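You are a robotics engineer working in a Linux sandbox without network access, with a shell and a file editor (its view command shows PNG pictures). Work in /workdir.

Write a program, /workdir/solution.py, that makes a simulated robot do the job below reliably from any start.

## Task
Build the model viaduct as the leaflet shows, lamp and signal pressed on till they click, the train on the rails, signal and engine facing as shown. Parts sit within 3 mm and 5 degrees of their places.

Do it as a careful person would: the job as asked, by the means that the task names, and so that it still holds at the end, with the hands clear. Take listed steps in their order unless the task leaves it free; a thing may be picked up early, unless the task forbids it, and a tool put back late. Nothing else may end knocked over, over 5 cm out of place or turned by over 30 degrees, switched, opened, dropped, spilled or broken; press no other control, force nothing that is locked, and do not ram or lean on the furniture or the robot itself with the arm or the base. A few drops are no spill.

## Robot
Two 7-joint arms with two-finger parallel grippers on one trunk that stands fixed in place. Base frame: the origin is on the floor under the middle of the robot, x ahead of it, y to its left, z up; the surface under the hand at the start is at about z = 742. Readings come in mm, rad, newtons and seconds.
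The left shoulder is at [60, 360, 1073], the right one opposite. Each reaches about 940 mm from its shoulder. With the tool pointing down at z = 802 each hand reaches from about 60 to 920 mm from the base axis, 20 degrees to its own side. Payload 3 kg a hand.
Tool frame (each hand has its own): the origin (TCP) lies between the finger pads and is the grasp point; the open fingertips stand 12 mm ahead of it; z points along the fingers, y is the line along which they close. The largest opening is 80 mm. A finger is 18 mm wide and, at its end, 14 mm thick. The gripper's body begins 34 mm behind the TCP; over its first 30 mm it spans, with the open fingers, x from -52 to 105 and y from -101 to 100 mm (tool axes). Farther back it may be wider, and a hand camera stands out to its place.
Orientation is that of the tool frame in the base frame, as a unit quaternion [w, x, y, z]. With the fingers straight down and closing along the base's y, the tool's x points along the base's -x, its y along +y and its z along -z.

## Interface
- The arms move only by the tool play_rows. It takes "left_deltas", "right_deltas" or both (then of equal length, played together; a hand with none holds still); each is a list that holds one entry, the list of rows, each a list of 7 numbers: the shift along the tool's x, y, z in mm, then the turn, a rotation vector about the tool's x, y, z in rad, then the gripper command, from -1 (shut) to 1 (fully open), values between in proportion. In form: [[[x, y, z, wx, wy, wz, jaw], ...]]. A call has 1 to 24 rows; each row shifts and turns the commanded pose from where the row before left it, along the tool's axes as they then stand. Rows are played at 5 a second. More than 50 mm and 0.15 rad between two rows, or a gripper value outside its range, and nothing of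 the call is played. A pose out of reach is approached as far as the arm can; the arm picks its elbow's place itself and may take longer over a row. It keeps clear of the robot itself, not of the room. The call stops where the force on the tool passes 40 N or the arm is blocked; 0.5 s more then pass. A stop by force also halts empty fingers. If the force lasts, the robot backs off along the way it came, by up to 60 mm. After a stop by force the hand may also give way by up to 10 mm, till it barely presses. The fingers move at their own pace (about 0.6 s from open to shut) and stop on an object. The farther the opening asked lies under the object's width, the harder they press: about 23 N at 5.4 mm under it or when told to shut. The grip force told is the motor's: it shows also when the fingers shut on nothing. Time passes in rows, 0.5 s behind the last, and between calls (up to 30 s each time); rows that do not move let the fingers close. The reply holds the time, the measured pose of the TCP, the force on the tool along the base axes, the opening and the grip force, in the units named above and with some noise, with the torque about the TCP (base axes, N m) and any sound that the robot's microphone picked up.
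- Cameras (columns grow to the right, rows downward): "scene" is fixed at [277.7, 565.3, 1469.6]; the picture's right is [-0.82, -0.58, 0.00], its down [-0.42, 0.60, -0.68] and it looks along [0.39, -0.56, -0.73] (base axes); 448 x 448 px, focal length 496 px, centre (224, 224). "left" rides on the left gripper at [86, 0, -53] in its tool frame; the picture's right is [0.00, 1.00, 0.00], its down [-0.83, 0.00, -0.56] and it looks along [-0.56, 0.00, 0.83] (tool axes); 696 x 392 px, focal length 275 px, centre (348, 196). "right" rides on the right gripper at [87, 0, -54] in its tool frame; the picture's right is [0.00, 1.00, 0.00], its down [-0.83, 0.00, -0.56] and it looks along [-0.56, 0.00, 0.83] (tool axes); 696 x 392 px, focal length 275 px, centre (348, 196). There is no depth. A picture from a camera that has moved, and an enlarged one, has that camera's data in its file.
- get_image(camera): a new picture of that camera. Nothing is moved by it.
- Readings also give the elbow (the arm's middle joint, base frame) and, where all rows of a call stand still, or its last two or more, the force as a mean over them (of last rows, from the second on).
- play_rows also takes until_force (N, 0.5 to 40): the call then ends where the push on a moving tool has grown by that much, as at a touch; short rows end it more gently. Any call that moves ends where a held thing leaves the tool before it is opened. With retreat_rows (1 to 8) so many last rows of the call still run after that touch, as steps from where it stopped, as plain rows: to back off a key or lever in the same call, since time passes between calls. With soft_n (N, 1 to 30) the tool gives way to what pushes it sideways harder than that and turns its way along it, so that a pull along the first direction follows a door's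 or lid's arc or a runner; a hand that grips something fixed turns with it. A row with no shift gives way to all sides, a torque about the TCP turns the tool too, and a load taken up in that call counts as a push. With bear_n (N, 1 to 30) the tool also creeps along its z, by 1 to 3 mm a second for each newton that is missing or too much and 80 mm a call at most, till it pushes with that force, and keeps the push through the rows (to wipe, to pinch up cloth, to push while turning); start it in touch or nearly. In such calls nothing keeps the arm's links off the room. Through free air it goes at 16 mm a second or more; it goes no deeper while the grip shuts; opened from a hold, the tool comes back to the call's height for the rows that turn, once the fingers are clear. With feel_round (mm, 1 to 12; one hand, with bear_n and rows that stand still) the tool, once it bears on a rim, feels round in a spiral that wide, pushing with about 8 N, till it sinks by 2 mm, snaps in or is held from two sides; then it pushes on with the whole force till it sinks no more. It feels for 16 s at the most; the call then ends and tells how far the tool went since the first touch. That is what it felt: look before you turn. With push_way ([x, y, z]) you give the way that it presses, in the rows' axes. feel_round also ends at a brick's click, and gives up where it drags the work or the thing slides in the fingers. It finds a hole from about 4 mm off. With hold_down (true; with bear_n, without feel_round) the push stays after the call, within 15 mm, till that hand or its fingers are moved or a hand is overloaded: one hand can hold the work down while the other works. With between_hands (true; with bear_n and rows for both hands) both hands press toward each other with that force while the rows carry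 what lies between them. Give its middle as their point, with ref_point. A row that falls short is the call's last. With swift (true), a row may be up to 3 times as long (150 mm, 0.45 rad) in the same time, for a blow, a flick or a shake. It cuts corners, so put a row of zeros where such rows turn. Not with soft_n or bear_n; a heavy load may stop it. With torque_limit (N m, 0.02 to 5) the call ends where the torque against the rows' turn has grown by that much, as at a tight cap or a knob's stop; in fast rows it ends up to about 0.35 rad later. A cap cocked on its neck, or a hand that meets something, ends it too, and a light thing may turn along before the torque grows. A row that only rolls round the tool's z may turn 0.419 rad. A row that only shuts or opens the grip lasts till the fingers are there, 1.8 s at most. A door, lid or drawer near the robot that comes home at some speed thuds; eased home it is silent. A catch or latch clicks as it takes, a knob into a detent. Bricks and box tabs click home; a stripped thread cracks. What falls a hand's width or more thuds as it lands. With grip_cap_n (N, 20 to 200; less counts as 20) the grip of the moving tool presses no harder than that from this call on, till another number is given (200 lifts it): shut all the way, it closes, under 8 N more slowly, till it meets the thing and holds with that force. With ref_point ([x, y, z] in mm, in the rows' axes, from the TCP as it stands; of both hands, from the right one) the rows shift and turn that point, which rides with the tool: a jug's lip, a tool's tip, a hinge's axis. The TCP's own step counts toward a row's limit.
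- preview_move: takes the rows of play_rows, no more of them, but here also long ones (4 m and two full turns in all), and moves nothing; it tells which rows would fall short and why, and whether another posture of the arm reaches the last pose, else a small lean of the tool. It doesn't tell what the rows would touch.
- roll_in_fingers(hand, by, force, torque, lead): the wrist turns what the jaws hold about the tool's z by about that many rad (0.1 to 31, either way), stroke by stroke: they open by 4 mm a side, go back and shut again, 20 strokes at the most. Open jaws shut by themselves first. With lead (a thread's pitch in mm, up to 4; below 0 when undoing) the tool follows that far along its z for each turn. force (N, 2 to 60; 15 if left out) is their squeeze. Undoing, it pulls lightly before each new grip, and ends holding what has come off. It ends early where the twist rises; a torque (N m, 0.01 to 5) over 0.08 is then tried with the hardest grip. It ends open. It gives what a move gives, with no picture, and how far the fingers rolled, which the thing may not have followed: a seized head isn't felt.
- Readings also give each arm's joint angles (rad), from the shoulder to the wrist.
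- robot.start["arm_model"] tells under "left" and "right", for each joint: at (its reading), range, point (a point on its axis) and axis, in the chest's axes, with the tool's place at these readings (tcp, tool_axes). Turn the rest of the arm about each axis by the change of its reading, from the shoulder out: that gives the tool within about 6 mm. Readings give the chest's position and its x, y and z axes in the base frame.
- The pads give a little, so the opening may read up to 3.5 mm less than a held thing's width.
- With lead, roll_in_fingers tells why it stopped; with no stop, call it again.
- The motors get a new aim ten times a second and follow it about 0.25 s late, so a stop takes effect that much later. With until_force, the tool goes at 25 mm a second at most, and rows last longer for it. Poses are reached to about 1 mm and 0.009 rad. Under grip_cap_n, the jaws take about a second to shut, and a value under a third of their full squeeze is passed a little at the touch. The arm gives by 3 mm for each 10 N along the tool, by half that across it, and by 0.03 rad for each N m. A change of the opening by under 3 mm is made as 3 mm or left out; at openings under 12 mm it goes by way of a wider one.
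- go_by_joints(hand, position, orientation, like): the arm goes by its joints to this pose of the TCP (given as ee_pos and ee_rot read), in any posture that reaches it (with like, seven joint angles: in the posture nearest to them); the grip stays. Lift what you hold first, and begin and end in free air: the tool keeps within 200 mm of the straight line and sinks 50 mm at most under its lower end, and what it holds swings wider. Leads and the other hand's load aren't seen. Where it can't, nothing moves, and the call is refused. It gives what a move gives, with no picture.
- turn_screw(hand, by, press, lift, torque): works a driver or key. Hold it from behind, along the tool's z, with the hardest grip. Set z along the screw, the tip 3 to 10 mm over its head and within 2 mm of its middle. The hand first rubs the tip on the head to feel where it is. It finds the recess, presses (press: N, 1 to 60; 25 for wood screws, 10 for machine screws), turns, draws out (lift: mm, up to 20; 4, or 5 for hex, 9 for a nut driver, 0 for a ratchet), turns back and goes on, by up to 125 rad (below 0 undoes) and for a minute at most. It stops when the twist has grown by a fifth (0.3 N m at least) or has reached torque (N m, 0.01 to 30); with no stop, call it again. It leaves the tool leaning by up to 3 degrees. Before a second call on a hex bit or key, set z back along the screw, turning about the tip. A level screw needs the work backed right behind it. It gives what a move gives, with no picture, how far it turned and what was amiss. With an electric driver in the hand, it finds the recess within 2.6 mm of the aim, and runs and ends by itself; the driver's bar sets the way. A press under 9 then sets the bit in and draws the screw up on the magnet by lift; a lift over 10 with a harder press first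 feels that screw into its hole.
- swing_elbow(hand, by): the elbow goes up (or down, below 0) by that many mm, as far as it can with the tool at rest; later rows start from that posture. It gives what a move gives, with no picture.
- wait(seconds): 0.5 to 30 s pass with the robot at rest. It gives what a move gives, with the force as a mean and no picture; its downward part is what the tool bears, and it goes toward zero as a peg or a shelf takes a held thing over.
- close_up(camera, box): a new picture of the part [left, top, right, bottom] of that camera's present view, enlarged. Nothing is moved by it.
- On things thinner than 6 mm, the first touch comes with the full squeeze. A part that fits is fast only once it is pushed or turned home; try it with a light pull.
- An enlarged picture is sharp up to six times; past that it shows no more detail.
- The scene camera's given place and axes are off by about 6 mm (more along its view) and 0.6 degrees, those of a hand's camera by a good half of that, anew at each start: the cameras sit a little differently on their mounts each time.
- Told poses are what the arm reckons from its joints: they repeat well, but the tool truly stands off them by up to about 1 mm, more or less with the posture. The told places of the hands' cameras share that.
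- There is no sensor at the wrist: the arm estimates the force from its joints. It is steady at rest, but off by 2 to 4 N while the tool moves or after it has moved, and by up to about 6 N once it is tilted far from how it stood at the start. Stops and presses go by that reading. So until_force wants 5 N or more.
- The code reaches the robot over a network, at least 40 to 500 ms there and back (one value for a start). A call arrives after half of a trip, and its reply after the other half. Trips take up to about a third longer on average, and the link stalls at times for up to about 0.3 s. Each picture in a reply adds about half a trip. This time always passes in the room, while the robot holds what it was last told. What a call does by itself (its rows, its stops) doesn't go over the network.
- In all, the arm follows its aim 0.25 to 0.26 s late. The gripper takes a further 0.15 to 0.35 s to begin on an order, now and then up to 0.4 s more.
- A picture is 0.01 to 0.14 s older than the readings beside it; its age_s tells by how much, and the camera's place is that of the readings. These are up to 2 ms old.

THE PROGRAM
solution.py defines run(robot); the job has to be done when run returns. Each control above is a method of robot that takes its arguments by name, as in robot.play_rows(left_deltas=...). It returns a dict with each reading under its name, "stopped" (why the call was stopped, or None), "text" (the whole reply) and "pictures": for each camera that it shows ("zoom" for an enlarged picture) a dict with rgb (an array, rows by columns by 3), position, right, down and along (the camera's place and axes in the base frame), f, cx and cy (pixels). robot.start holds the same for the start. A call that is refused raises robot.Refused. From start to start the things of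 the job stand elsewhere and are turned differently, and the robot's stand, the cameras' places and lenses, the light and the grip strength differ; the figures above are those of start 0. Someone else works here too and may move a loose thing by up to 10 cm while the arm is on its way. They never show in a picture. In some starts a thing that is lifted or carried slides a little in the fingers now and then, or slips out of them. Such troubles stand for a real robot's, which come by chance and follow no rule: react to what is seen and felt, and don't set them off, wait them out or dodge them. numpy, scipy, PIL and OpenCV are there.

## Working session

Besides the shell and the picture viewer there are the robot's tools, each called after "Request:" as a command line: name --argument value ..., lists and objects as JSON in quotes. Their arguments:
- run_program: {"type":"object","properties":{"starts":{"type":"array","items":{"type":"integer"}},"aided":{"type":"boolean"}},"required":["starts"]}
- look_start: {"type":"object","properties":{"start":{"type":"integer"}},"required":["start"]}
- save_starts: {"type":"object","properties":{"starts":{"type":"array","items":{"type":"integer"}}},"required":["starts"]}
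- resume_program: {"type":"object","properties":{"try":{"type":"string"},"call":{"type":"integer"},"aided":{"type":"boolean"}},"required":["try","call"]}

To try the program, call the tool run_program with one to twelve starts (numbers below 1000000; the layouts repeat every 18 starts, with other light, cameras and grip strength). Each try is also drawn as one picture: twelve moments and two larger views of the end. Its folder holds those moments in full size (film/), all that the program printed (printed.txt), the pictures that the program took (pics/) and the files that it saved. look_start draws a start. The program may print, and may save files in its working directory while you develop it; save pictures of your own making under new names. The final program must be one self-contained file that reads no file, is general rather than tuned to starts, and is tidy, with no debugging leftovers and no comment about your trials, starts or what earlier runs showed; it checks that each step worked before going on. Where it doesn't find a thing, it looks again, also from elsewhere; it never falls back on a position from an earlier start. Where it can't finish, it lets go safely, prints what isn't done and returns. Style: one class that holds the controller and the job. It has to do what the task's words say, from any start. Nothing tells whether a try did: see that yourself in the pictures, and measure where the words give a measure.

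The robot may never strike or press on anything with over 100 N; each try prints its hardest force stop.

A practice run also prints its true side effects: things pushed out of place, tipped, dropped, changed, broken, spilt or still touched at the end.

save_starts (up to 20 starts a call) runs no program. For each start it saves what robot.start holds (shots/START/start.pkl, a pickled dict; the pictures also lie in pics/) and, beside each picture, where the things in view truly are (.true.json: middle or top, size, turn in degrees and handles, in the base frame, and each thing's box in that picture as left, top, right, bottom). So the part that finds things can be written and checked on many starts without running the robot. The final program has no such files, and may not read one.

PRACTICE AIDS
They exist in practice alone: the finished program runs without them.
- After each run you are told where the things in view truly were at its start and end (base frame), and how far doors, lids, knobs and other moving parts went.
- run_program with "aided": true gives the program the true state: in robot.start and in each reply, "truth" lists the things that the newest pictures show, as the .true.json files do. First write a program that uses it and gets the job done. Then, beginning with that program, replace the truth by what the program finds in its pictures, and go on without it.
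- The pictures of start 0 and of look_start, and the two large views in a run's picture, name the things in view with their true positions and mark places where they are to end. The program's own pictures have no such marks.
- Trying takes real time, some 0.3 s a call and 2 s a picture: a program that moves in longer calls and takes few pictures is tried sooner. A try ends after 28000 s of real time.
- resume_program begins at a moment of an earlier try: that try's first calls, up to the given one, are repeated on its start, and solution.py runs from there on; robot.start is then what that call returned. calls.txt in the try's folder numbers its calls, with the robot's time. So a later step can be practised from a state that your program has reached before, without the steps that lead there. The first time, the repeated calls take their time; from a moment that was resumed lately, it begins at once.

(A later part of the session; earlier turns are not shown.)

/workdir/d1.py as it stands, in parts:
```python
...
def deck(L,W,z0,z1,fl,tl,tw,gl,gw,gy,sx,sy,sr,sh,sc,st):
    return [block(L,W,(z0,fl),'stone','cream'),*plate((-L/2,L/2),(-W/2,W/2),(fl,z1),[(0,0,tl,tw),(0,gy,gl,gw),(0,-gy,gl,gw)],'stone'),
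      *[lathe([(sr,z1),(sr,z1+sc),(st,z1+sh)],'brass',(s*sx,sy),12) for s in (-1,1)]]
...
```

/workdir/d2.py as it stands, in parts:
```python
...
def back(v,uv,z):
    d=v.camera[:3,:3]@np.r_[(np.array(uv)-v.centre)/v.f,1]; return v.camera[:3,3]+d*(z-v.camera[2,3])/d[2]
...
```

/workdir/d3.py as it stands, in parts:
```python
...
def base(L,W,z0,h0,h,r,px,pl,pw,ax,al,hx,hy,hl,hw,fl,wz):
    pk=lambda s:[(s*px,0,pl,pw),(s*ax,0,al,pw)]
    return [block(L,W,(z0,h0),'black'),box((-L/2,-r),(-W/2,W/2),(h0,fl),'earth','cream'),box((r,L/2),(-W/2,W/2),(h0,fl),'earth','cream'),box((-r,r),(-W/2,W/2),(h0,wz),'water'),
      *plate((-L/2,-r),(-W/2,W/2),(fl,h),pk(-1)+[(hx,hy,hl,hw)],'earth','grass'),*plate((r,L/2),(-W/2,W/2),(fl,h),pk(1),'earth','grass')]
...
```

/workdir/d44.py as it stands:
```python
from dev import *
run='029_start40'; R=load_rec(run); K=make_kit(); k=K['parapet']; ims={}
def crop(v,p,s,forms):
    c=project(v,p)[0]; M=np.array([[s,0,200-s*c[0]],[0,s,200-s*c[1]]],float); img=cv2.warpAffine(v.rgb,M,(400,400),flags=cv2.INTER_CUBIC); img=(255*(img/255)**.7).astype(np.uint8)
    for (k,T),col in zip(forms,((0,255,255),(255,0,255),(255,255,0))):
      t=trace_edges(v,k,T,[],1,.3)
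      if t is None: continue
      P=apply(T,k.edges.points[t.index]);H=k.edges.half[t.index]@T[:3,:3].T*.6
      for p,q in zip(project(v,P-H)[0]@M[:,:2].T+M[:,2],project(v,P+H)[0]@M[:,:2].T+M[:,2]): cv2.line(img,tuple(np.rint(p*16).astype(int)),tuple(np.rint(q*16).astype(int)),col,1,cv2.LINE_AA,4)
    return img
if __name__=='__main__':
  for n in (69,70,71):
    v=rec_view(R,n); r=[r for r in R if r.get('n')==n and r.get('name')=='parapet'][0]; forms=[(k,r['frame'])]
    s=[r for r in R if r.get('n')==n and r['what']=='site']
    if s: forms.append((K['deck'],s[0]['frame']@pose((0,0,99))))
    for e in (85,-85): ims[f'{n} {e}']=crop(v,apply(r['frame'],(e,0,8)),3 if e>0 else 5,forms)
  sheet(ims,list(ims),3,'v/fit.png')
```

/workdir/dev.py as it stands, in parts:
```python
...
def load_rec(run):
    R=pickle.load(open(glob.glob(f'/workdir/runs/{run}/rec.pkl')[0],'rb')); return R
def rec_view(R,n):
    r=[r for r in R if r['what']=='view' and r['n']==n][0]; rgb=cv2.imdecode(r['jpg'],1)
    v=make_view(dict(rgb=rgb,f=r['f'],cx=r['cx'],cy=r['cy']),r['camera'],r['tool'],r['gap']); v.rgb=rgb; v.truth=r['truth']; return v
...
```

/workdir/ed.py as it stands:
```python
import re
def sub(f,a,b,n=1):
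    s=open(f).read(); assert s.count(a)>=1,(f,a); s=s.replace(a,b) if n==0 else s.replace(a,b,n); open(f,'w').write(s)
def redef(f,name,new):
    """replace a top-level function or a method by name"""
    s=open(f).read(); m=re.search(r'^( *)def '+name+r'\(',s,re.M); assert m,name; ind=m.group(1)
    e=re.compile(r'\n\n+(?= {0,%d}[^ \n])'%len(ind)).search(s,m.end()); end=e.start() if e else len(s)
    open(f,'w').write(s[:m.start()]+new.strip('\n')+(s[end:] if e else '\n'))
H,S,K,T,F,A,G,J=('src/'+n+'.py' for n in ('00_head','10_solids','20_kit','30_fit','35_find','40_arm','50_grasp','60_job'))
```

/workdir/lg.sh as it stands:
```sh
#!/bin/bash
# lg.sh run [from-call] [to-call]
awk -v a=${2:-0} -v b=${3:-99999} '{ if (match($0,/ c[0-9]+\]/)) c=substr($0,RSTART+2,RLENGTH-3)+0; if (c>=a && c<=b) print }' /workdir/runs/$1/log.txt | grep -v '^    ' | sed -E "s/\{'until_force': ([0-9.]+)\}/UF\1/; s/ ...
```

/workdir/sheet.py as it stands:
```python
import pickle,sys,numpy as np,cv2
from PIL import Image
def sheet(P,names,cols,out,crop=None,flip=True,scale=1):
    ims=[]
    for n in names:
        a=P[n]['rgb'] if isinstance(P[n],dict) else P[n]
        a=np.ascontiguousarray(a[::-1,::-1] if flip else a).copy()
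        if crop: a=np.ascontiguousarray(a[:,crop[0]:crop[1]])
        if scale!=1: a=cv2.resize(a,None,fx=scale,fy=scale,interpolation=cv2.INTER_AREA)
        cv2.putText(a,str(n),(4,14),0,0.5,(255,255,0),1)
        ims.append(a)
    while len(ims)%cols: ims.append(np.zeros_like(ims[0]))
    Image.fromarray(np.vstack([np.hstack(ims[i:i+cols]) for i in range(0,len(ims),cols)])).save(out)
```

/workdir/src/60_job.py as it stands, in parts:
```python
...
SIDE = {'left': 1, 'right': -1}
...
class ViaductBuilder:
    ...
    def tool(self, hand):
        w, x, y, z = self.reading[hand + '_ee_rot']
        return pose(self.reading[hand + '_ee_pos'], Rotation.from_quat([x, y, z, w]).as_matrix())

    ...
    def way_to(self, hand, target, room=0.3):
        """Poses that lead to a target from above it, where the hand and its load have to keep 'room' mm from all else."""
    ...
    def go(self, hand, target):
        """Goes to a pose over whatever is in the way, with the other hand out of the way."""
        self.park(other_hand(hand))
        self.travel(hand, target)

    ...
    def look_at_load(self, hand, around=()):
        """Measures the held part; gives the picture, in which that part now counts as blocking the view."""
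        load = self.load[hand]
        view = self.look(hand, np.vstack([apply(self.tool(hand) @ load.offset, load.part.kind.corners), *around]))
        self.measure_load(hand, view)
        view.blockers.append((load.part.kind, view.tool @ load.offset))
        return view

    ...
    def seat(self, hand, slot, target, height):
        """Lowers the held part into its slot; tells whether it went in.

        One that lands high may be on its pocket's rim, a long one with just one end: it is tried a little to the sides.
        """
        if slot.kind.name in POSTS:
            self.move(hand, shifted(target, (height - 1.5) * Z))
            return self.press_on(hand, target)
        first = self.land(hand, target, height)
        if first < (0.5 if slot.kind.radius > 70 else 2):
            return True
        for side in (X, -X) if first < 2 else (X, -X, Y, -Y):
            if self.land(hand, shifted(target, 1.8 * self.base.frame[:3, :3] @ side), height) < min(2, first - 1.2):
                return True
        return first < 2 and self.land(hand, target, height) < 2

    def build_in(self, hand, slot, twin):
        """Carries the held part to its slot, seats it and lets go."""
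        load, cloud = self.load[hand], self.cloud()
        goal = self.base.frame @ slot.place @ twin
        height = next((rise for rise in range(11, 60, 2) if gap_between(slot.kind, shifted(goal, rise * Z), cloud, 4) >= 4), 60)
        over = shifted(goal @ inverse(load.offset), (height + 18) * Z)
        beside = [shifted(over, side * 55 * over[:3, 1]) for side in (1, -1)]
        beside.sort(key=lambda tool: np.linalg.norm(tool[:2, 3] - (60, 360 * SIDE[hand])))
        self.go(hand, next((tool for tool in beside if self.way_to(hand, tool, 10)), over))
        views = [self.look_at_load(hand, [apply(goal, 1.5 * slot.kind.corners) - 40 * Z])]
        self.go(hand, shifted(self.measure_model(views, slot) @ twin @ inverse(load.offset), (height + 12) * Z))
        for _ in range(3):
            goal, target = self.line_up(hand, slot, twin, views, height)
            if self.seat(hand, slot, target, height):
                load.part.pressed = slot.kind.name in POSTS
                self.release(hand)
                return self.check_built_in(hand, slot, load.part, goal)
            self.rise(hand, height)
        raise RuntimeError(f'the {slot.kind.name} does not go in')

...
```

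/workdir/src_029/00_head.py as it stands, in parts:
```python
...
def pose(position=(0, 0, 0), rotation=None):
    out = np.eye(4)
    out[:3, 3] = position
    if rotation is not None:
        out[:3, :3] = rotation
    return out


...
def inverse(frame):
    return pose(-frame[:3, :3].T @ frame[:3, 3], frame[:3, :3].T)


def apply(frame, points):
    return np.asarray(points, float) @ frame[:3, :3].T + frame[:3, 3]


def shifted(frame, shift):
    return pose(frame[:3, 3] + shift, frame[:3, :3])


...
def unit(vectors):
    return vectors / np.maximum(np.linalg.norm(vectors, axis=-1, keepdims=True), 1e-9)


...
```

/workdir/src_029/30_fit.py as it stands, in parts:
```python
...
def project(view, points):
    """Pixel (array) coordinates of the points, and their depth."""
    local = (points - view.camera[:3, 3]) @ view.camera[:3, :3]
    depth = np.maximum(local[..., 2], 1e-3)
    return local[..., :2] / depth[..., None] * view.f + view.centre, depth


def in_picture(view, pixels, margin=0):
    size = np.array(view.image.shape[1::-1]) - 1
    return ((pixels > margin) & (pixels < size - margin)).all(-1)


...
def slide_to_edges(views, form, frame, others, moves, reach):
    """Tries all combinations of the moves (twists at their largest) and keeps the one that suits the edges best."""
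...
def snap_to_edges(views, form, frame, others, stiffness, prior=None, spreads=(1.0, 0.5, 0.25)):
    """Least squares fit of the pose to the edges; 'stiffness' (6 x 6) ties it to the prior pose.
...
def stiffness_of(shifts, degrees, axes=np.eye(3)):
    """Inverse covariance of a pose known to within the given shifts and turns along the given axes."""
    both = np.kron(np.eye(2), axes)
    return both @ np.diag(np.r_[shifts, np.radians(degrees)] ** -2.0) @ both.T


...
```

```bash
cd /workdir && export OMP_NUM_THREADS=1 OPENBLAS_NUM_THREADS=1 && cat > d47.py <<'E'
from d44 import *
ims={}; rows=[]
def seatings(run):
    R=load_rec(run); cur=[]
    for i,r in enumerate(R):
        if r['what']=='state':
            if len(cur)>1: yield R,cur
            cur=[]
        if r['what']=='load': last=r
        if r['what']=='site' and R[i-1]['what']=='load': cur.append((last,r))
for run in sorted(os.path.basename(p) for p in glob.glob('runs/0[23][019]_*') if os.path.exists(p+'/rec.pkl')):
  for R,cur in seatings(run):
    name=cur[0][0]['name']
    if name not in ('track','parapet'): continue
    views=[]
    for l,s in (cur[0],cur[-1]):
        v=rec_view(R,l['n']); v.blockers.append((K[name],l['frame'])); views.append(v)
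    site=s['frame']; deck=site@pose((0,0,99)); others=[(K[m],site@p) for m,p in s['members'] if m!='deck']
    f=slide_to_edges(views,K['deck'],deck,others,np.r_[3*deck[:3,0],0,0,0][None],3)
    f2=snap_to_edges(views,K['deck'],f,others,stiffness_of((1,0.5,0.4),(0.2,0.3,0.4),deck[:3,:3]),spreads=(0.4,0.2))[0]
    loc=apply(inverse(site),l['frame'][:3,3]); side=0 if name=='track' else 21.5*np.sign(loc[1])
    d=apply(inverse(deck)@f2,(0,side,11))-(0,side,11); d1=(inverse(deck)@f)[0,3]
    cam=apply(inverse(site),v.camera[:3,3]); e=np.sign(cam[0])*(100 if name=='track' else 85)
    p=apply(site,(e,side,114)); seen=[in_picture(w,project(w,p)[0],4) for w in views]
    print(run,l['n'],name,'slide %.1f'%d1,d.round(1),cam.round(0),np.array(seen)*1)
    w=views[1] if seen[1] and name=='parapet' and abs(cam[0])>95 else views[0]
    rows.append((abs(d[0]),f"{run} {l['n']} {d[0]:.1f}",crop(w,p,4,[(K['deck'],f2),(K['deck'],deck)])))
rows.sort(key=lambda r:-r[0]); ims={r[1]:r[2][100:300,50:350] for r in rows[:24]}
sheet(ims,list(ims),4,'v/fit.png')
E
python d47.py
```

```text
021_start38 64 track slide 0.0 [-0.  0.  0.] [114.  -1. 190.] [1 1]
021_start38 68 parapet slide 0.0 [ 0. -0.  0.] [100.  20. 176.] [0 0]
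021_start38 72 parapet slide 0.0 [ 0.  -0.1  0. ] [ 97. -22. 178.] [0 0]
021_start39 59 track slide 0.0 [ 0. -0.  0.] [-117.   -4.  192.] [1 1]
021_start39 63 parapet slide 1.3 [ 1.5 -0.   0.1] [ 98.  21. 175.] [0 0]
021_start39 67 parapet slide 0.4 [ 0.4 -0.   0.4] [-66. -21. 217.] [1 1]
021_start42 58 track slide 0.0 [-0. -0.  0.] [110.   1. 189.] [1 1]
021_start42 62 parapet slide -0.9 [-0.9 -0.   0. ] [-61.  21. 215.] [1 1]
021_start42 66 parapet slide 0.0 [ 0.3 -0.1  0.1] [136. -19. 150.] [1 1]
021_start43 66 track slide 0.0 [-0. -0.  0.] [115.  -1. 185.] [1 1]
021_start43 70 parapet slide 0.9 [ 0.9 -0.1  0.1] [ 97.  19. 170.] [0 0]
021_start43 84 parapet slide -0.9 [-0.8  0.1  0.1] [ 96. -23. 171.] [0 0]
021_start43 103 parapet slide 0.0 [ 0.1 -0.2  0.1] [124. -23. 149.] [1 1]
021_start44 65 track slide 0.0 [-0. -0.  0.] [114.  -1. 187.] [1 1]
021_start44 71 parapet slide 0.4 [ 0.4  0.1 -0. ] [106.  21. 158.] [0 0]
021_start44 75 parapet slide -0.4 [-0.1  0.1  0.1] [ 97. -22. 173.] [0 0]
021_start47 70 track slide 0.0 [-0. -0.  0.] [-120.    0.  194.] [1 1]
021_start47 74 parapet slide -0.4 [-0.3 -0.   0.1] [-70.  22. 224.] [1 1]
021_start47 78 parapet slide 0.4 [ 0.  -0.3  0.2] [-70. -21. 223.] [1 1]
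021_start49 76 track slide 0.0 [-0. -0.  0.] [113.  -0. 193.] [1 1]
021_start49 80 parapet slide 0.4 [ 0.2 -0.   0.1] [ 97.  22. 176.] [0 0]
021_start49 84 parapet slide 0.0 [-0.   0.1  0.1] [ 97. -21. 176.] [0 0]
021_start50 60 track slide 0.0 [-0. -0.  0.] [115.  -0. 189.] [1 1]
021_start50 64 parapet slide 0.0 [ 0. -0. -0.] [-60.  24. 223.] [1 1]
021_start50 68 parapet slide -1.7 [-1.8 -0.   0.1] [ 97. -23. 177.] [0 0]
021_start53 59 track slide 0.0 [ 0. -0. -0.] [117.   2. 194.] [1 1]
021_start53 63 parapet slide -0.9 [-0.8 -0.   0. ] [-65.  19. 222.] [1 1]
021_start53 70 parapet slide 0.0 [-0.2  0.   0.3] [ 22. -23. 243.] [1 1]
029_start30 75 track slide 0.0 [-0. -0.  0.] [116.  -0. 191.] [1 1]
029_start30 79 parapet slide 0.4 [ 0.5 -0.1  0. ] [100.  20. 178.] [0 0]
029_start30 83 parapet slide -0.9 [-0.8 -0.3  0. ] [ 98. -23. 178.] [0 0]
029_start37 63 track slide 0.0 [ 0. -0.  0.] [115.  -2. 189.] [1 1]
029_start37 67 parapet slide 0.4 [ 0.6  0.  -0.1] [-61.  22. 223.] [1 1]
029_start37 75 parapet slide 0.9 [ 1.  -0.2  0.4] [-60. -20. 220.] [1 1]
029_start37 81 parapet slide -0.4 [-0.  -0.1  0.4] [-70. -23. 215.] [1 1]
029_start40 67 track slide 0.0 [-0.1 -0.  -0. ] [-119.    1.  191.] [1 1]
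029_start40 71 parapet slide -0.9 [-0.9  0.  -0.1] [109.  24. 182.] [0 1]
029_start40 75 parapet slide 0.0 [-0.1  0.   0.1] [-65. -20. 222.] [1 1]
029_start44 76 track slide 0.0 [-0. -0.  0.] [115.  -1. 186.] [1 1]
029_start44 80 parapet slide 1.3 [ 1.2 -0.1  0. ] [ 97.  21. 174.] [0 0]
029_start44 84 parapet slide 0.4 [ 0.3 -0.   0.6] [-66. -20. 216.] [1 1]
029_start47 67 track slide 0.0 [-0. -0. -0.] [115.  -0. 188.] [1 1]
029_start47 71 parapet slide 0.0 [-0. -0. -0.] [-67.  23. 227.] [1 1]
029_start47 75 parapet slide 0.0 [ 0.1 -0.1  0.2] [-72. -21. 222.] [1 1]
029_start50 64 track slide 0.0 [ 0.  0. -0.] [116.  -2. 189.] [1 1]
029_start50 68 parapet slide -0.4 [-0.7 -0.  -0.1] [-71.  22. 213.] [1 1]
029_start50 73 parapet slide -0.9 [-0.8 -0.   0.3] [-64. -19. 221.] [1 1]
029_start53 60 track slide 0.0 [ 0. -0.  0.] [117.   2. 193.] [1 1]
029_start53 64 parapet slide -0.4 [-0.5 -0.  -0. ] [-69.  21. 222.] [1 1]
029_start53 68 parapet slide 0.0 [-0.2 -0.3  0.3] [ 24. -24. 242.] [1 1]
030_start30 70 track slide 0.0 [ 0. -0. -0.] [116.  -1. 190.] [1 1]
030_start30 74 parapet slide 1.7 [ 1.7 -0.1  0.1] [103.  20. 177.] [0 1]
030_start30 78 parapet slide 0.9 [ 0.7 -0.2 -0.2] [ 97. -24. 177.] [0 0]
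030_start47 61 track slide 0.0 [-0. -0. -0.] [116.   0. 188.] [1 1]
030_start47 65 parapet slide 0.0 [ 0.  -0.   0.1] [-72.  23. 223.] [1 1]
030_start47 69 parapet slide -1.7 [-1.6 -0.3 -0.1] [ 97. -22. 173.] [0 0]
```

View /workdir/v/fit.png

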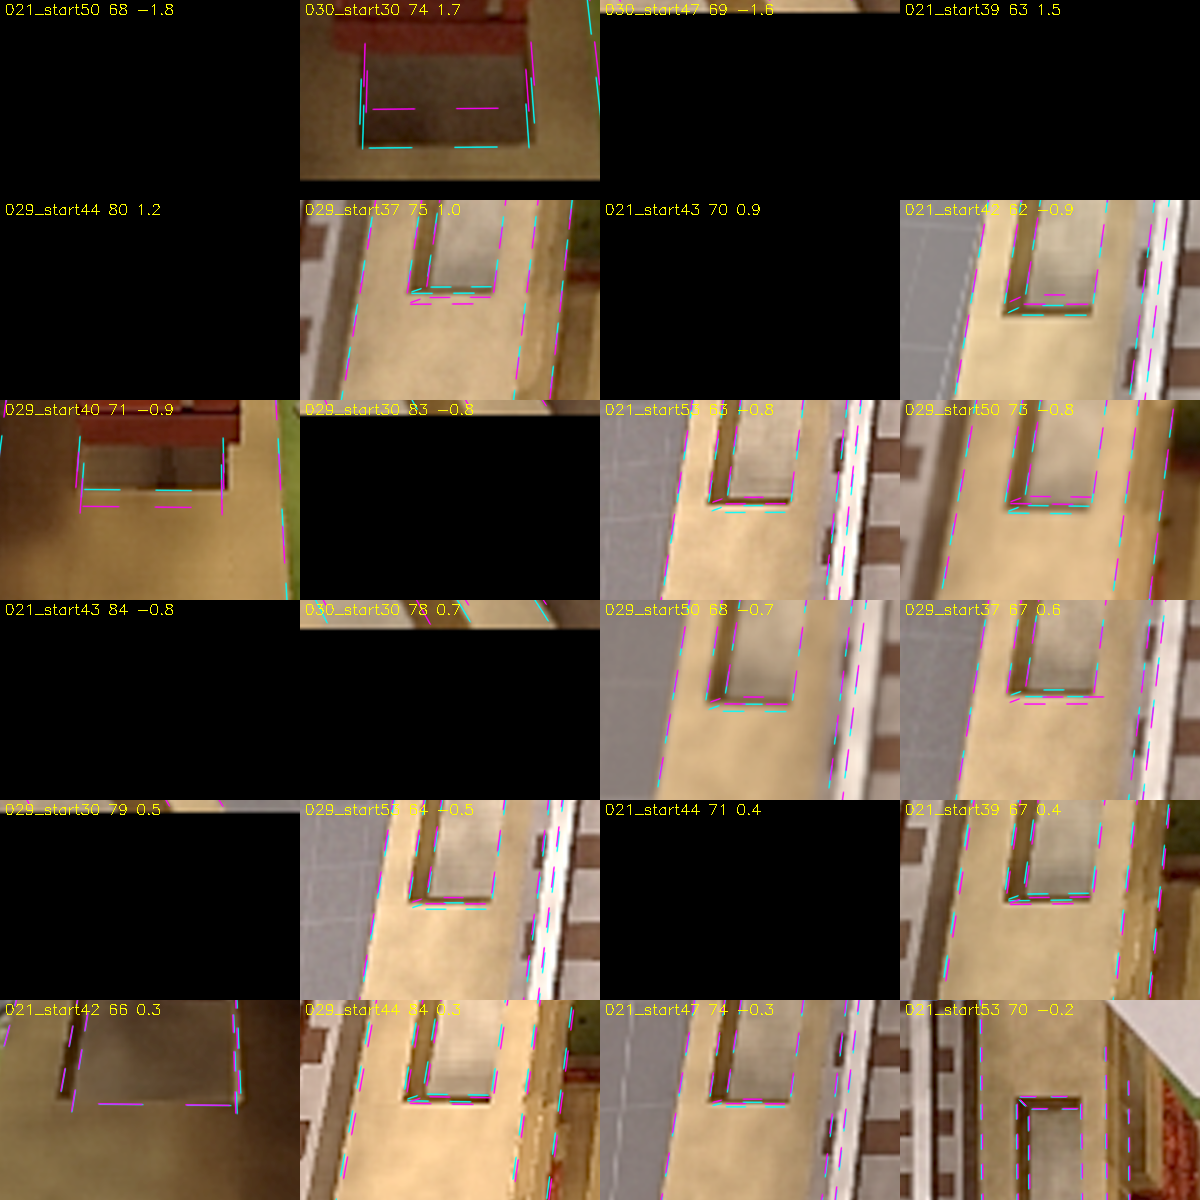

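```bash
cd /workdir && cat > e71.py <<'E'
from ed import *
sub(J,"""        beside = [shifted(over, side * 55 * over[:3, 1]) for side in (1, -1)]
        beside.sort(key=lambda tool: np.linalg.norm(tool[:2, 3] - (60, 360 * SIDE[hand])))
        self.go(hand, next((tool for tool in beside if self.way_to(hand, tool, 10)), over))
        views = [self.look_at_load(hand, [apply(goal, 1.5 * slot.kind.corners) - 40 * Z])]
""","""        self.go(hand, next((tool for tool in self.outlooks(hand, slot, over) if self.way_to(hand, tool, 10)), over))
        views = [self.look_at_load(hand, [apply(goal, 1.5 * slot.kind.corners) - 40 * Z])]
""")
sub(J,"    def build_in(",'''    def outlooks(self, hand, slot, over):
        """Poses near the one over a slot from which the held part doesn't hide it; a parapet's end needs a step back."""
        sides = [side * 55 * over[:3, 1] for side in (1, -1)]
        sides.sort(key=lambda side: np.linalg.norm((over[:3, 3] + side)[:2] - (60, 360 * SIDE[hand])))
        steps = (50, 30, 0) if slot.kind.name == 'parapet' else (0,)
        return [shifted(over, side + step * unit(over[:3, 0] * (1, 1, 0))) for step in steps for side in sides]

    def build_in(''')
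sub(J,"1.8 * self.base.frame[:3, :3] @ side), height) < min(2, first - 1.2)","2.2 * self.base.frame[:3, :3] @ side), height) < min(2, first - 0.6)")
E
python e71.py && python build.py
```

```text
2426 lines
```

Request:
run_program --starts '[40,37,41,45,46,48]'

```text
start 40: the program ran to its end; ended at 1017 s after 454 calls; force stops 0; side effects: none; picture: runs/031_start40/film.png
truly, at the start (base frame, mm): scenic river base middle [640.0, 75.0, 750.0], turned 93.0 degrees; tall brick abutment middle [773.0, 371.0, 789.0], turned -140.0 degrees; brick pier middle [743.0, 238.0, 771.0], turned 174.0 degrees; long brick parapet middle [530.0, -180.0, 751.0], turned -98.0 degrees; tall brick abutment middle [608.0, 457.0, 789.0], turned 85.0 degrees; brick pier middle [688.0, 369.0, 771.0], turned -44.0 degrees; long brick parapet middle [648.0, -170.0, 751.0], turned -86.0 degrees; brick arch middle [508.0, 410.0, 762.0], turned -87.0 degrees; brick arch middle [509.0, 302.0, 762.0], turned 106.0 degrees; brick arch middle [601.0, 365.0, 762.0], turned -79.0 degrees; viaduct deck middle [521.0, 83.0, 753.0], turned -91.0 degrees; railway track middle [471.0, -167.0, 748.0], turned -89.0 degrees; model steam engine middle [590.0, -294.0, 762.0], turned -4.0 degrees; model coal wagon middle [689.0, -261.0, 756.0], turned 83.0 degrees; model lineside hut middle [686.0, 287.0, 757.0], turned 19.0 degrees; model lamp post middle [773.0, 46.0, 750.0], turned 180.0 degrees
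truly, at the end (base frame, mm): scenic river base middle [641.0, 75.0, 750.0], turned 93.0 degrees; tall brick abutment middle [646.0, -31.0, 799.0], turned -87.0 degrees; brick pier middle [639.0, 110.0, 781.0], turned 93.0 degrees; long brick parapet middle [662.0, 77.0, 860.0], turned 93.0 degrees; tall brick abutment middle [636.0, 181.0, 799.0], turned 92.0 degrees; brick pier middle [642.0, 40.0, 781.0], turned -87.0 degrees; long brick parapet middle [619.0, 74.0, 860.0], turned -87.0 degrees; brick arch middle [640.0, 74.0, 826.0], turned 93.0 degrees; brick arch middle [644.0, 5.0, 826.0], turned -87.0 degrees; viaduct deck middle [640.0, 75.0, 852.0], turned 93.0 degrees; railway track middle [640.0, 75.0, 858.0], turned -87.0 degrees; model steam engine middle [638.0, 111.0, 881.0], turned 93.0 degrees; model coal wagon middle [642.0, 38.0, 875.0], turned 93.0 degrees; model lineside hut middle [688.0, 7.0, 767.0], turned -87.0 degrees; model lamp post middle [623.0, -29.0, 881.0], turned -88.0 degrees; model railway signal middle [613.0, 173.0, 882.0], turned 93.0 degrees

start 37: the program ran to its end; ended at 1234 s after 405 calls; force stops 0; side effects: none; picture: runs/031_start37/film.png
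truly, at the start (base frame, mm): scenic river base middle [620.0, -83.0, 750.0], turned -87.0 degrees; tall brick abutment middle [733.0, 180.0, 789.0], turned -156.0 degrees; brick pier middle [729.0, 275.0, 771.0], turned 61.0 degrees; long brick parapet middle [565.0, -341.0, 751.0], turned -89.0 degrees; tall brick abutment middle [660.0, 207.0, 789.0], turned -148.0 degrees; brick pier middle [624.0, 104.0, 771.0], turned 24.0 degrees; long brick parapet middle [629.0, -335.0, 751.0], turned -85.0 degrees; brick arch middle [473.0, 259.0, 761.0], turned -29.0 degrees; brick arch middle [488.0, 166.0, 762.0], turned 42.0 degrees; brick arch middle [587.0, 210.0, 762.0], turned -86.0 degrees; viaduct deck middle [463.0, -63.0, 752.0], turned -68.0 degrees; railway track middle [514.0, -324.0, 748.0], turned -85.0 degrees; model steam engine middle [710.0, -389.0, 762.0], turned -140.0 degrees; model coal wagon middle [688.0, -317.0, 756.0], turned -170.0 degrees; model lineside hut middle [734.0, 35.0, 757.0], turned -25.0 degrees; model lamp post middle [781.0, -419.0, 748.0], turned -71.0 degrees
truly, at the end (base frame, mm): scenic river base middle [620.0, -83.0, 750.0], turned -87.0 degrees; tall brick abutment middle [627.0, -188.0, 799.0], turned -87.0 degrees; brick pier middle [619.0, -47.0, 781.0], turned -87.0 degrees; long brick parapet middle [565.0, -341.0, 751.0], turned -89.0 degrees; tall brick abutment middle [614.0, 23.0, 799.0], turned 93.0 degrees; brick pier middle [623.0, -117.0, 781.0], turned 93.0 degrees; long brick parapet middle [629.0, -335.0, 751.0], turned -85.0 degrees; brick arch middle [621.0, -83.0, 826.0], turned 94.0 degrees; brick arch middle [617.0, -13.0, 826.0], turned -86.0 degrees; brick arch middle [625.0, -152.0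, 826.0], turned -87.0 degrees; viaduct deck middle [621.0, -83.0, 852.0], turned -86.0 degrees; railway track middle [473.0, 119.0, 748.0], turned 1.0 degrees; model steam engine middle [710.0, -389.0, 762.0], turned -140.0 degrees; model coal wagon middle [688.0, -317.0, 756.0], turned -170.0 degrees; model lineside hut middle [572.0, -15.0, 767.0], turned 93.0 degrees; model lamp post middle [781.0, -419.0, 748.0], turned -71.0 degrees
Gave up: there is no way to take the track to its place. Not built in: track, parapet, parapet, lamp, signal, wagon, engine.

start 41: the program ran to its end; ended at 943 s after 452 calls; force stops 0; side effects: none; picture: runs/031_start41/film.png
truly, at the start (base frame, mm): scenic river base middle [643.0, -15.0, 750.0], turned -90.0 degrees; tall brick abutment middle [787.0, 289.0, 789.0], turned -161.0 degrees; brick pier middle [695.0, 187.0, 771.0], turned 177.0 degrees; long brick parapet middle [556.0, -229.0, 751.0], turned -91.0 degrees; tall brick abutment middle [626.0, 187.0, 789.0], turned -111.0 degrees; brick pier middle [753.0, 180.0, 771.0], turned -168.0 degrees; long brick parapet middle [728.0, -360.0, 751.0], turned -12.0 degrees; brick arch middle [472.0, 310.0, 761.0], turned -32.0 degrees; brick arch middle [458.0, 180.0, 761.0], turned -33.0 degrees; brick arch middle [576.0, 298.0, 762.0], turned -91.0 degrees; viaduct deck middle [535.0, 0.0, 753.0], turned -87.0 degrees; railway track middle [474.0, -259.0, 748.0], turned -109.0 degrees; model steam engine middle [721.0, -209.0, 762.0], turned -152.0 degrees; model coal wagon middle [708.0, -271.0, 756.0], turned 157.0 degrees; model lineside hut middle [563.0, 207.0, 757.0], turned -157.0 degrees; model lamp post middle [780.0, -281.0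, 748.0], turned 52.0 degrees
truly, at the end (base frame, mm): scenic river base middle [643.0, -15.0, 750.0], turned -90.0 degrees; tall brick abutment middle [643.0, 91.0, 799.0], turned 90.0 degrees; brick pier middle [643.0, -50.0, 781.0], turned -90.0 degrees; long brick parapet middle [623.0, -16.0, 860.0], turned -90.0 degrees; tall brick abutment middle [643.0, -121.0, 799.0], turned -90.0 degrees; brick pier middle [643.0, 20.0, 781.0], turned 90.0 degrees; long brick parapet middle [665.0, -16.0, 860.0], turned 90.0 degrees; brick arch middle [644.0, -15.0, 826.0], turned 90.0 degrees; brick arch middle [644.0, 55.0, 826.0], turned -90.0 degrees; brick arch middle [644.0, -86.0, 826.0], turned 90.0 degrees; viaduct deck middle [644.0, -16.0, 852.0], turned -90.0 degrees; railway track middle [644.0, -16.0, 858.0], turned -90.0 degrees; model steam engine middle [644.0, -52.0, 881.0], turned -90.0 degrees; model coal wagon middle [644.0, 20.0, 875.0], turned -90.0 degrees; model lineside hut middle [599.0, 55.0, 767.0], turned 90.0 degrees; model lamp post middle [665.0, 87.0, 881.0], turned 90.0 degrees

start 45: the program ran to its end; ended at 939 s after 445 calls; force stops 0; side effects: none; picture: runs/031_start45/film.png
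truly, at the start (base frame, mm): scenic river base middle [743.0, -65.0, 750.0], turned -90.0 degrees; tall brick abutment middle [885.0, 247.0, 789.0], turned 54.0 degrees; brick pier middle [768.0, 134.0, 771.0], turned -102.0 degrees; long brick parapet middle [674.0, -361.0, 751.0], turned 93.0 degrees; tall brick abutment middle [741.0, 210.0, 789.0], turned -154.0 degrees; brick pier middle [819.0, 213.0, 771.0], turned 159.0 degrees; long brick parapet middle [786.0, -406.0, 751.0], turned -173.0 degrees; brick arch middle [571.0, 252.0, 761.0], turned -9.0 degrees; brick arch middle [651.0, 157.0, 762.0], turned -31.0 degrees; brick arch middle [714.0, 294.0, 762.0], turned -169.0 degrees; viaduct deck middle [632.0, -43.0, 753.0], turned -93.0 degrees; railway track middle [618.0, -307.0, 748.0], turned -83.0 degrees; model steam engine middle [850.0, -169.0, 762.0], turned 113.0 degrees; model coal wagon middle [809.0, -256.0, 756.0], turned 173.0 degrees; model lineside hut middle [563.0, 105.0, 757.0], turned -111.0 degrees; model lamp post middle [734.0, -248.0, 748.0], turned -62.0 degrees
truly, at the end (base frame, mm): scenic river base middle [743.0, -65.0, 750.0], turned -90.0 degrees; tall brick abutment middle [743.0, -171.0, 799.0], turned -90.0 degrees; brick pier middle [743.0, -30.0, 781.0], turned -90.0 degrees; long brick parapet middle [723.0, -67.0, 860.0], turned 90.0 degrees; tall brick abutment middle [743.0, 41.0, 799.0], turned 90.0 degrees; brick pier middle [743.0, -100.0, 781.0], turned 90.0 degrees; long brick parapet middle [766.0, -66.0, 860.0], turned -90.0 degrees; brick arch middle [744.0, -136.0, 826.0], turned 90.0 degrees; brick arch middle [743.0, 4.0, 826.0], turned 90.0 degrees; brick arch middle [743.0, -65.0, 826.0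], turned -90.0 degrees; viaduct deck middle [744.0, -66.0, 852.0], turned -90.0 degrees; railway track middle [744.0, -66.0, 858.0], turned -90.0 degrees; model steam engine middle [744.0, -102.0, 881.0], turned -90.0 degrees; model coal wagon middle [745.0, -30.0, 875.0], turned 90.0 degrees; model lineside hut middle [699.0, 5.0, 767.0], turned -90.0 degrees; model lamp post middle [765.0, 37.0, 881.0], turned 90.0 degrees

start 46: the program ran to its end; ended at 2065 s after 535 calls; force stops 0; side effects: none; picture: runs/031_start46/film.png
truly, at the start (base frame, mm): scenic river base middle [787.0, -58.0, 750.0], turned 83.0 degrees; tall brick abutment middle [913.0, 294.0, 788.0], turned -153.0 degrees; brick pier middle [842.0, 252.0, 771.0], turned 14.0 degrees; long brick parapet middle [673.0, -385.0, 751.0], turned 93.0 degrees; tall brick abutment middle [789.0, 137.0, 789.0], turned 111.0 degrees; brick pier middle [753.0, 207.0, 771.0], turned -23.0 degrees; long brick parapet middle [700.0, -330.0, 751.0], turned -90.0 degrees; brick arch middle [560.0, 204.0, 761.0], turned 179.0 degrees; brick arch middle [705.0, 138.0, 762.0], turned -166.0 degrees; brick arch middle [741.0, 281.0, 762.0], turned 159.0 degrees; viaduct deck middle [632.0, -50.0, 753.0], turned -85.0 degrees; railway track middle [617.0, -327.0, 748.0], turned -87.0 degrees; model steam engine middle [829.0, -344.0, 762.0], turned 115.0 degrees; model coal wagon middle [760.0, -324.0, 756.0], turned 123.0 degrees; model lineside hut middle [659.0, 230.0, 757.0], turned 93.0 degrees; model lamp post middle [796.0, -260.0, 748.0], turned 90.0 degrees
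truly, at the end (base frame, mm): scenic river base middle [787.0, -58.0, 750.0], turned 83.0 degrees; tall brick abutment middle [975.0, 323.0, 755.0], turned -124.0 degrees; brick pier middle [503.0, -271.0, 769.0], turned 0.0 degrees; long brick parapet middle [673.0, -385.0, 751.0], turned 93.0 degrees; tall brick abutment middle [774.0, -163.0, 799.0], turned -97.0 degrees; brick pier middle [753.0, 207.0, 771.0], turned -23.0 degrees; long brick parapet middle [700.0, -330.0, 751.0], turned -90.0 degrees; brick arch middle [560.0, 204.0, 761.0], turned 179.0 degrees; brick arch middle [705.0, 138.0, 762.0], turned -166.0 degrees; brick arch middle [741.0, 281.0, 762.0], turned 159.0 degrees; viaduct deck middle [454.0, -120.0, 751.0], turned 0.0 degrees; railway track middle [617.0, -327.0, 748.0], turned -87.0 degrees; model steam engine middle [829.0, -344.0, 762.0], turned 115.0 degrees; model coal wagon middle [760.0, -324.0, 756.0], turned 123.0 degrees; model lineside hut middle [659.0, 230.0, 757.0], turned 93.0 degrees; model lamp post middle [796.0, -260.0, 748.0], turned 90.0 degrees
Gave up: the abutment is nowhere to be seen. Not built in: abutment, pier, pier, hut, arch, arch, arch, deck, track, parapet, parapet, lamp, signal, wagon, engine.

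start 48: the program ran to its end; ended at 1523 s after 560 calls; force stops 0; side effects: none; picture: runs/031_start48/film.png
truly, at the start (base frame, mm): scenic river base middle [735.0, 5.0, 750.0], turned -90.0 degrees; tall brick abutment middle [515.0, 302.0, 755.0], turned 5.0 degrees; brick pier middle [750.0, 322.0, 771.0], turned -126.0 degrees; long brick parapet middle [665.0, -266.0, 751.0], turned -93.0 degrees; tall brick abutment middle [691.0, 185.0, 789.0], turned 136.0 degrees; brick pier middle [788.0, 253.0, 771.0], turned -101.0 degrees; long brick parapet middle [793.0, -234.0, 751.0], turned -4.0 degrees; brick arch middle [819.0, 184.0, 762.0], turned -5.0 degrees; brick arch middle [602.0, 208.0, 762.0], turned 126.0 degrees; brick arch middle [678.0, 273.0, 762.0], turned -96.0 degrees; viaduct deck middle [613.0, -16.0, 753.0], turned -94.0 degrees; railway track middle [608.0, -270.0, 748.0], turned -92.0 degrees; model steam engine middle [848.0, -162.0, 762.0], turned -47.0 degrees; model coal wagon middle [765.0, -371.0, 756.0], turned -103.0 degrees; model lineside hut middle [815.0, 337.0, 757.0], turned 94.0 degrees; model lamp post middle [830.0, -333.0, 748.0], turned 77.0 degrees
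truly, at the end (base frame, mm): scenic river base middle [735.0, 5.0, 750.0], turned -90.0 degrees; tall brick abutment middle [737.0, -101.0, 799.0], turned -90.0 degrees; brick pier middle [736.0, -30.0, 781.0], turned 91.0 degrees; long brick parapet middle [758.0, 5.0, 860.0], turned -89.0 degrees; tall brick abutment middle [735.0, 111.0, 799.0], turned 90.0 degrees; brick pier middle [735.0, 39.0, 781.0], turned 90.0 degrees; long brick parapet middle [715.0, 5.0, 860.0], turned 91.0 degrees; brick arch middle [735.0, 4.0, 826.0], turned -89.0 degrees; brick arch middle [735.0, 74.0, 826.0], turned 90.0 degrees; brick arch middle [736.0, -65.0, 826.0], turned 91.0 degrees; viaduct deck middle [736.0, 5.0, 852.0], turned -89.0 degrees; railway track middle [736.0, 5.0, 858.0], turned -89.0 degrees; model steam engine middle [736.0, -31.0, 881.0], turned -90.0 degrees; model coal wagon middle [736.0, 40.0, 875.0], turned -90.0 degrees; model lineside hut middle [691.0, 74.0, 767.0], turned 91.0 degrees; model lamp post middle [756.0, 108.0, 881.0], turned 91.0 degrees
```

```bash
cd /workdir; ls -d runs/031*; for r in runs/031_*; do echo "== $r"; W=130 ./lg.sh $(basename $r) | grep -E 'MISHAP|leant|Error' | cut -c1-110; done; echo; W=190 ./lg.sh 031_start37 245 | grep -v -E ' play |state' | head -70
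```

```text
runs/031_start37
runs/031_start40
runs/031_start41
runs/031_start45
runs/031_start46
runs/031_start48
== runs/031_start37
[c259] MISHAP the track is not where it was
[c286] MISHAP the track has shifted in the fingers
[c311] MISHAP there is no way to take the track to its place
[c331] MISHAP there is no way to take the track to its place
[c351] MISHAP there is no way to take the track to its place
[c367] MISHAP there is no way to take the track to its place
[c386] MISHAP there is no way to take the track to its place
[c403] MISHAP there is no way to take the track to its place
== runs/031_start40
[c297] MISHAP the fingers met something on their way to the parapet
== runs/031_start41
== runs/031_start45
== runs/031_start46
[c121] MISHAP the abutment is nowhere to be seen
[c162] MISHAP the abutment is nowhere to be seen
[c203] MISHAP the abutment is nowhere to be seen
[c280] MISHAP the abutment is not where it was
[c313] MISHAP the abutment is nowhere to be seen
[c359] MISHAP the abutment is not where it was
[c406] MISHAP the abutment slipped out of the fingers
[c418] MISHAP the deck is not where it was
[c484] MISHAP there is no way to take the abutment to its place
[c512] MISHAP the abutment is nowhere to be seen
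[c532] MISHAP the abutment is nowhere to be seen
== runs/031_start48
[c148] MISHAP the abutment is nowhere to be seen

[c245] load v58 deck 0.98 <565.0,-86.0,870.4 yaw-86.3 tilt0.7> d [ 0. -0.5 -0.2] [ 0. 0.1 -0.1]
[c245] site v58 asm 0.95 <619.4,-82.5,741.8 yaw-86.3 tilt0.4> d [-0. 0. -0.] [ 0. -0. 0.]
[c249] load v59 deck 0.98 <619.8,-82.3,852.0 yaw-86.3 tilt0.9> d [ 0. -0. -0.1] [-0.1 0.2 0. ]
[c249] site v59 asm 0.95 <619.4,-82.5,741.8 yaw-86.3 tilt0.4> d [-0. 0. -0.] [ 0. -0. 0.]
[c249] miss [0.3 0.1 0.5]
[c251] landed 0.04
[c254] built v60 deck 0.81 <620.0,-82.2,841.0 yaw-86.3 tilt0.3> d [-0. 0.2 0.2] [-0.1 -0.2 0. ]
[c254] PLAN track right cost 4.29 w 24.20 lean 1 0 from <513.5,-323.9,740.5 yaw94.5 tilt0.7> to slot
[c257] straighten right None
[c259] loose v61 track 0.17 <517.6,-324.0,739.3 yaw94.9 tilt0.5> d [ 4.1 -0.1 -1.2] [0.3 0.3 0.4]
[c259] MISHAP the track is not where it was
[c266] site v62 asm 0.86 <618.6,-81.9,741.5 yaw-86.5 tilt0.5> d [ 0. 0. -0.1] [ 0. 0. -0.]
[c266] review parapet 0.94 <564.0,-340.7,742.4 yaw90.8 tilt1.2>
[c266] review parapet 0.92 <628.0,-335.1,742.6 yaw94.5 tilt2.0>
[c266] review lamp 0.58 <770.4,-395.7,750.6 yaw109.8 tilt94.5>
[c266] review signal 0.64 <391.3,-213.6,748.2 yaw28.1 tilt95.3>
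[c266] review wagon 0.65 <686.7,-316.4,743.0 yaw10.2 tilt0.6>
[c266] review engine 0.61 <708.7,-389.2,742.1 yaw-139.8 tilt1.1>
[c266] found track 0.74 <529.8,-270.3,753.4 yaw-85.2 tilt179.9>
[c266] PLAN track right cost 11.95 w 24.20 lean 10 170 from <529.8,-270.3,753.4 yaw-85.2 tilt179.9> to <477.0,120.0,742.0 yaw0.0 tilt0.0>
[c268] loose v65 track 0.98 <530.9,-273.7,752.6 yaw-85.1 tilt179.6> d [ 1. -3.4 -0.8] [0.3 0.3 0. ]
[c276] load v66 track 0.75 <577.5,-2.4,999.7 yaw-95.3 tilt86.1> d [-0.1 3.6 -0.8] [-1.1 -0. -0. ]
[c286] load v67 track 0.10 <478.5,119.5,768.6 yaw0.6 tilt0.9> d [ 0.3 -1.3 1.9] [0.1 1.2 0.3]
[c286] MISHAP the track has shifted in the fingers
[c295] straighten left None
[c302] site v68 asm 0.84 <619.0,-82.2,743.6 yaw-86.5 tilt0.0> d [-0.1 0. 0.1] [ 0. -0.1 -0. ]
[c302] built v70 hut 0.61 <571.0,-14.8,754.7 yaw-86.3 tilt0.4> d [0. 0.2 1. ] [-0.1 -0.5 0.2]
[c311] closely track [472.2 119.2 747.5] 4 [0.0, 0.69] <471.8,119.5,753.6 yaw-179.7 tilt178.0>
[c311] MISHAP there is no way to take the track to its place
[c320] site v77 asm 0.83 <619.1,-82.4,743.7 yaw-86.5 tilt0.1> d [-0. -0. -0.] [-0. 0. -0.]
[c320] built v75 hut 0.55 <571.7,-15.2,754.4 yaw-87.1 tilt1.3> d [0.3 0.2 0.7] [-0.4 -1.3 -0.6]
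[c331] closely track [472.4 119.3 747.5] 4 [0.0, 0.66] <472.0,119.7,752.6 yaw-179.4 tilt174.4>
[c331] MISHAP there is no way to take the track to its place
[c340] built v82 hut 0.67 <571.7,-14.8,754.4 yaw-86.1 tilt1.3> d [0.3 0.3 0.6] [ 0.6 -1.2 0.4]
[c351] closely track [472.5 119.5 747.8] 4 [0.0, 0.54] <471.9,120.0,754.6 yaw-179.6 tilt172.9>
[c351] MISHAP there is no way to take the track to its place
[c358] built v90 hut 0.59 <570.4,-15.3,754.0 yaw-87.5 tilt1.5> d [-0.2 -0.1 0.3] [ 0.2 1.4 -1. ]
[c367] closely track [472.4 119.4 747.4] 4 [0.0, 0.75] <472.0,119.3,753.5 yaw-179.5 tilt178.6>
[c367] MISHAP there is no way to take the track to its place
[c374] site v97 asm 0.86 <619.1,-82.7,742.9 yaw-86.6 tilt0.1> d [ 0. -0. -0.1] [0. 0. 0.]
[c374] built v97 hut 0.75 <571.0,-15.1,753.6 yaw-86.8 tilt1.0> d [0.2 0.1 0.6] [ 0.7 0.7 -0.2]
[c376] straighten left None
[c386] closely track [481.6 207.7 747.4] 4 [0.0, 0.77] <472.8,119.9,753.3 yaw-179.4 tilt174.0>
[c386] MISHAP there is no way to take the track to its place
[c393] site v104 asm 0.82 <619.1,-82.7,742.5 yaw-86.4 tilt0.3> d [ 0. -0. -0.] [0. 0. 0.]
[c393] built v104 hut 0.60 <571.4,-15.6,753.2 yaw-85.3 tilt1.3> d [0.2 0.2 0.5] [-0.8 -1.2 1.2]
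[c403] closely track [472.4 119.3 747.1] 4 [0.0, 0.77] <472.7,119.6,753.8 yaw-179.4 tilt179.3>
[c403] MISHAP there is no way to take the track to its place
[c405] rss 269 cpu 342.57
```

```bash
cd /workdir && export OMP_NUM_THREADS=1 OPENBLAS_NUM_THREADS=1 && cat > d48.py <<'E'
from dev import *
R=load_rec(sys.argv[1]); ims={str(n):rec_view(R,int(n)).rgb for n in sys.argv[2:]}
sheet(ims,list(ims),2,'v/fit.png')
E
python d48.py 031_start37 61 62 65 66 67 72; W=190 ./lg.sh 031_start37 268 295 | cut -c1-150
```

```text
[c268] loose v65 track 0.98 <530.9,-273.7,752.6 yaw-85.1 tilt179.6> d [ 1. -3.4 -0.8] [0.3 0.3 0. ]
[c269] play r 5 UF10 t=657 [ 528.1 -245. 792.4] err [-0.6 0.2 0.1] 0.36 F [-0.1, -0.7, 0.4] gap 32.80 el 1333 
[c270] play r 10 UF7 t=660 [ 528.5 -244.8 757.3] err [ 0. 0.4 -0. ] 0.36 F [0.5, 0.1, 0.1] gap 32.80 el 1313 
[c271] play r 1 t=662 [ 528.4 -244.7 757.5] err [-0.1 0.5 0.2] 0.36 F [0.6, -0.3, 0.1] gap 23.00 el 1313 
[c272] play r 5 t=663 [ 528.2 -244.7 782.5] err [-0.2 0.3 0.1] 0.49 F [-0.1, -0.3, -0.7] gap 23.00 el 1328 
[c273] play r 24 t=670 [ 543.3 -175.4 933.1] err [-0.1 0.1 0.2] 0.44 F [1.6, -0.9, 0.8] gap 23.00 el 1380 
[c274] play r 24 t=676 [565.5 -68.1 958.1] err [-1.4 -0.7 0.5] 0.56 F [0.8, -2.7, -1.2] gap 23.00 el 1365 
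[c275] play r 14 t=679 [578.9 -7.6 971.8] err [-1.1 -0.5 0.4] 0.58 F [1.6, -2.0, -1.0] gap 23.00 el 1326 
[c276] load v66 track 0.75 <577.5,-2.4,999.7 yaw-95.3 tilt86.1> d [-0.1 3.6 -0.8] [-1.1 -0. -0. ]
[c277] play l 1 t=681 [ 375.4 478.2 1059.9] err [-1.2 -0.6 -0.1] 0.53 F [-0.3, -0.7, 2.4] gap 32.80 el 1371 
[c278] play l 18 t=686 [ 580.1 71. 1035.7] err [ 2.3 0.7 -0. ] 0.52 F [-1.2, -2.6, 3.2] gap 32.80 el 1335 
[c279] play l 10 UF10 t=689 [ 579. 11.6 1031.2] err [ 0.7 1.2 -0.3] 0.33 F [-1.7, -1.7, 4.2] gap 32.80 el 1329 
[c280] play l 1 t=691 [ 579.2 11.7 1031.2] err [ 0.9 1.3 -0.3] 0.33 F [-0.9, -1.8, 4.3] gap 22.80 el 1329 
[c281] play r 1 t=692 [578.5 -6.9 971.6] err [-1.1 0.4 0. ] 0.50 F [2.1, -3.7, -0.5] gap 33.00 el 1328 
[c282] play r 9 t=695 [579.8 -67. 976.5] err [ 0.7 -0.1 -0.4] 0.50 F [0.5, -2.5, -0.3] gap 33.00 el 1335 
[c283] play r 18 t=699 [ 383.4 -481.3 1059. ] err [ 3.4 -1.3 -1. ] 0.47 F [-0.2, -0.5, 0.3] gap 33.00 el 1367 
[c285] play l 24 t=706 [507.6 120.8 782.3] err [ 1. 0.8 -0.4] 0.50 F [0.0, -0.6, 3.4] gap 22.80 el 1249 
[c286] load v67 track 0.10 <478.5,119.5,768.6 yaw0.6 tilt0.9> d [ 0.3 -1.3 1.9] [0.1 1.2 0.3]
[c286] MISHAP the track has shifted in the fingers
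[c287] play l 5 t=709 [507.5 120.5 807.3] err [ 0.5 0.2 -0.3] 0.50 F [-0.2, 0.2, 2.3] gap 22.80 el 1265 
[c289] play l 1 t=711 [507. 119.9 802.9] err [ 0.4 -0.1 0.2] 0.45 F [0.2, 0.0, 2.4] gap 22.80 el 1262 
[c290] play l 19 UF6 t=715 [506.9 119.8 763.4] err [ 0.3 -0.2 -0. ] 0.78 F [-0.4, -0.2, 3.7] gap 22.80 el 1238 STOP18
[c291] play l 1 t=716 [506.9 119.8 763.4] err [ 0.3 -0.2 -0. ] 0.78 F [-0.4, -0.3, 3.1] gap 32.80 el 1238 
[c292] play l 7 t=719 [507.2 120.5 808.7] err [0.5 0.6 0.3] 0.74 F [-0.4, -1.3, 1.3] gap 32.80 el 1268 
[c292] state 263
[c293] play l 24 t=724 [ 505.2 119.4 1026.4] err [-1.7 -0.7 0.1] 0.74 F [0.3, 0.2, 0.6] gap 32.80 el 1336 
[c294] play l 1 t=725 [ 506.1 120.3 1029.3] err [-0.8 0.2 -0.7] 0.74 F [0.1, 0.0, 1.5] gap 32.80 el 1335 
[c295] straighten left None
```

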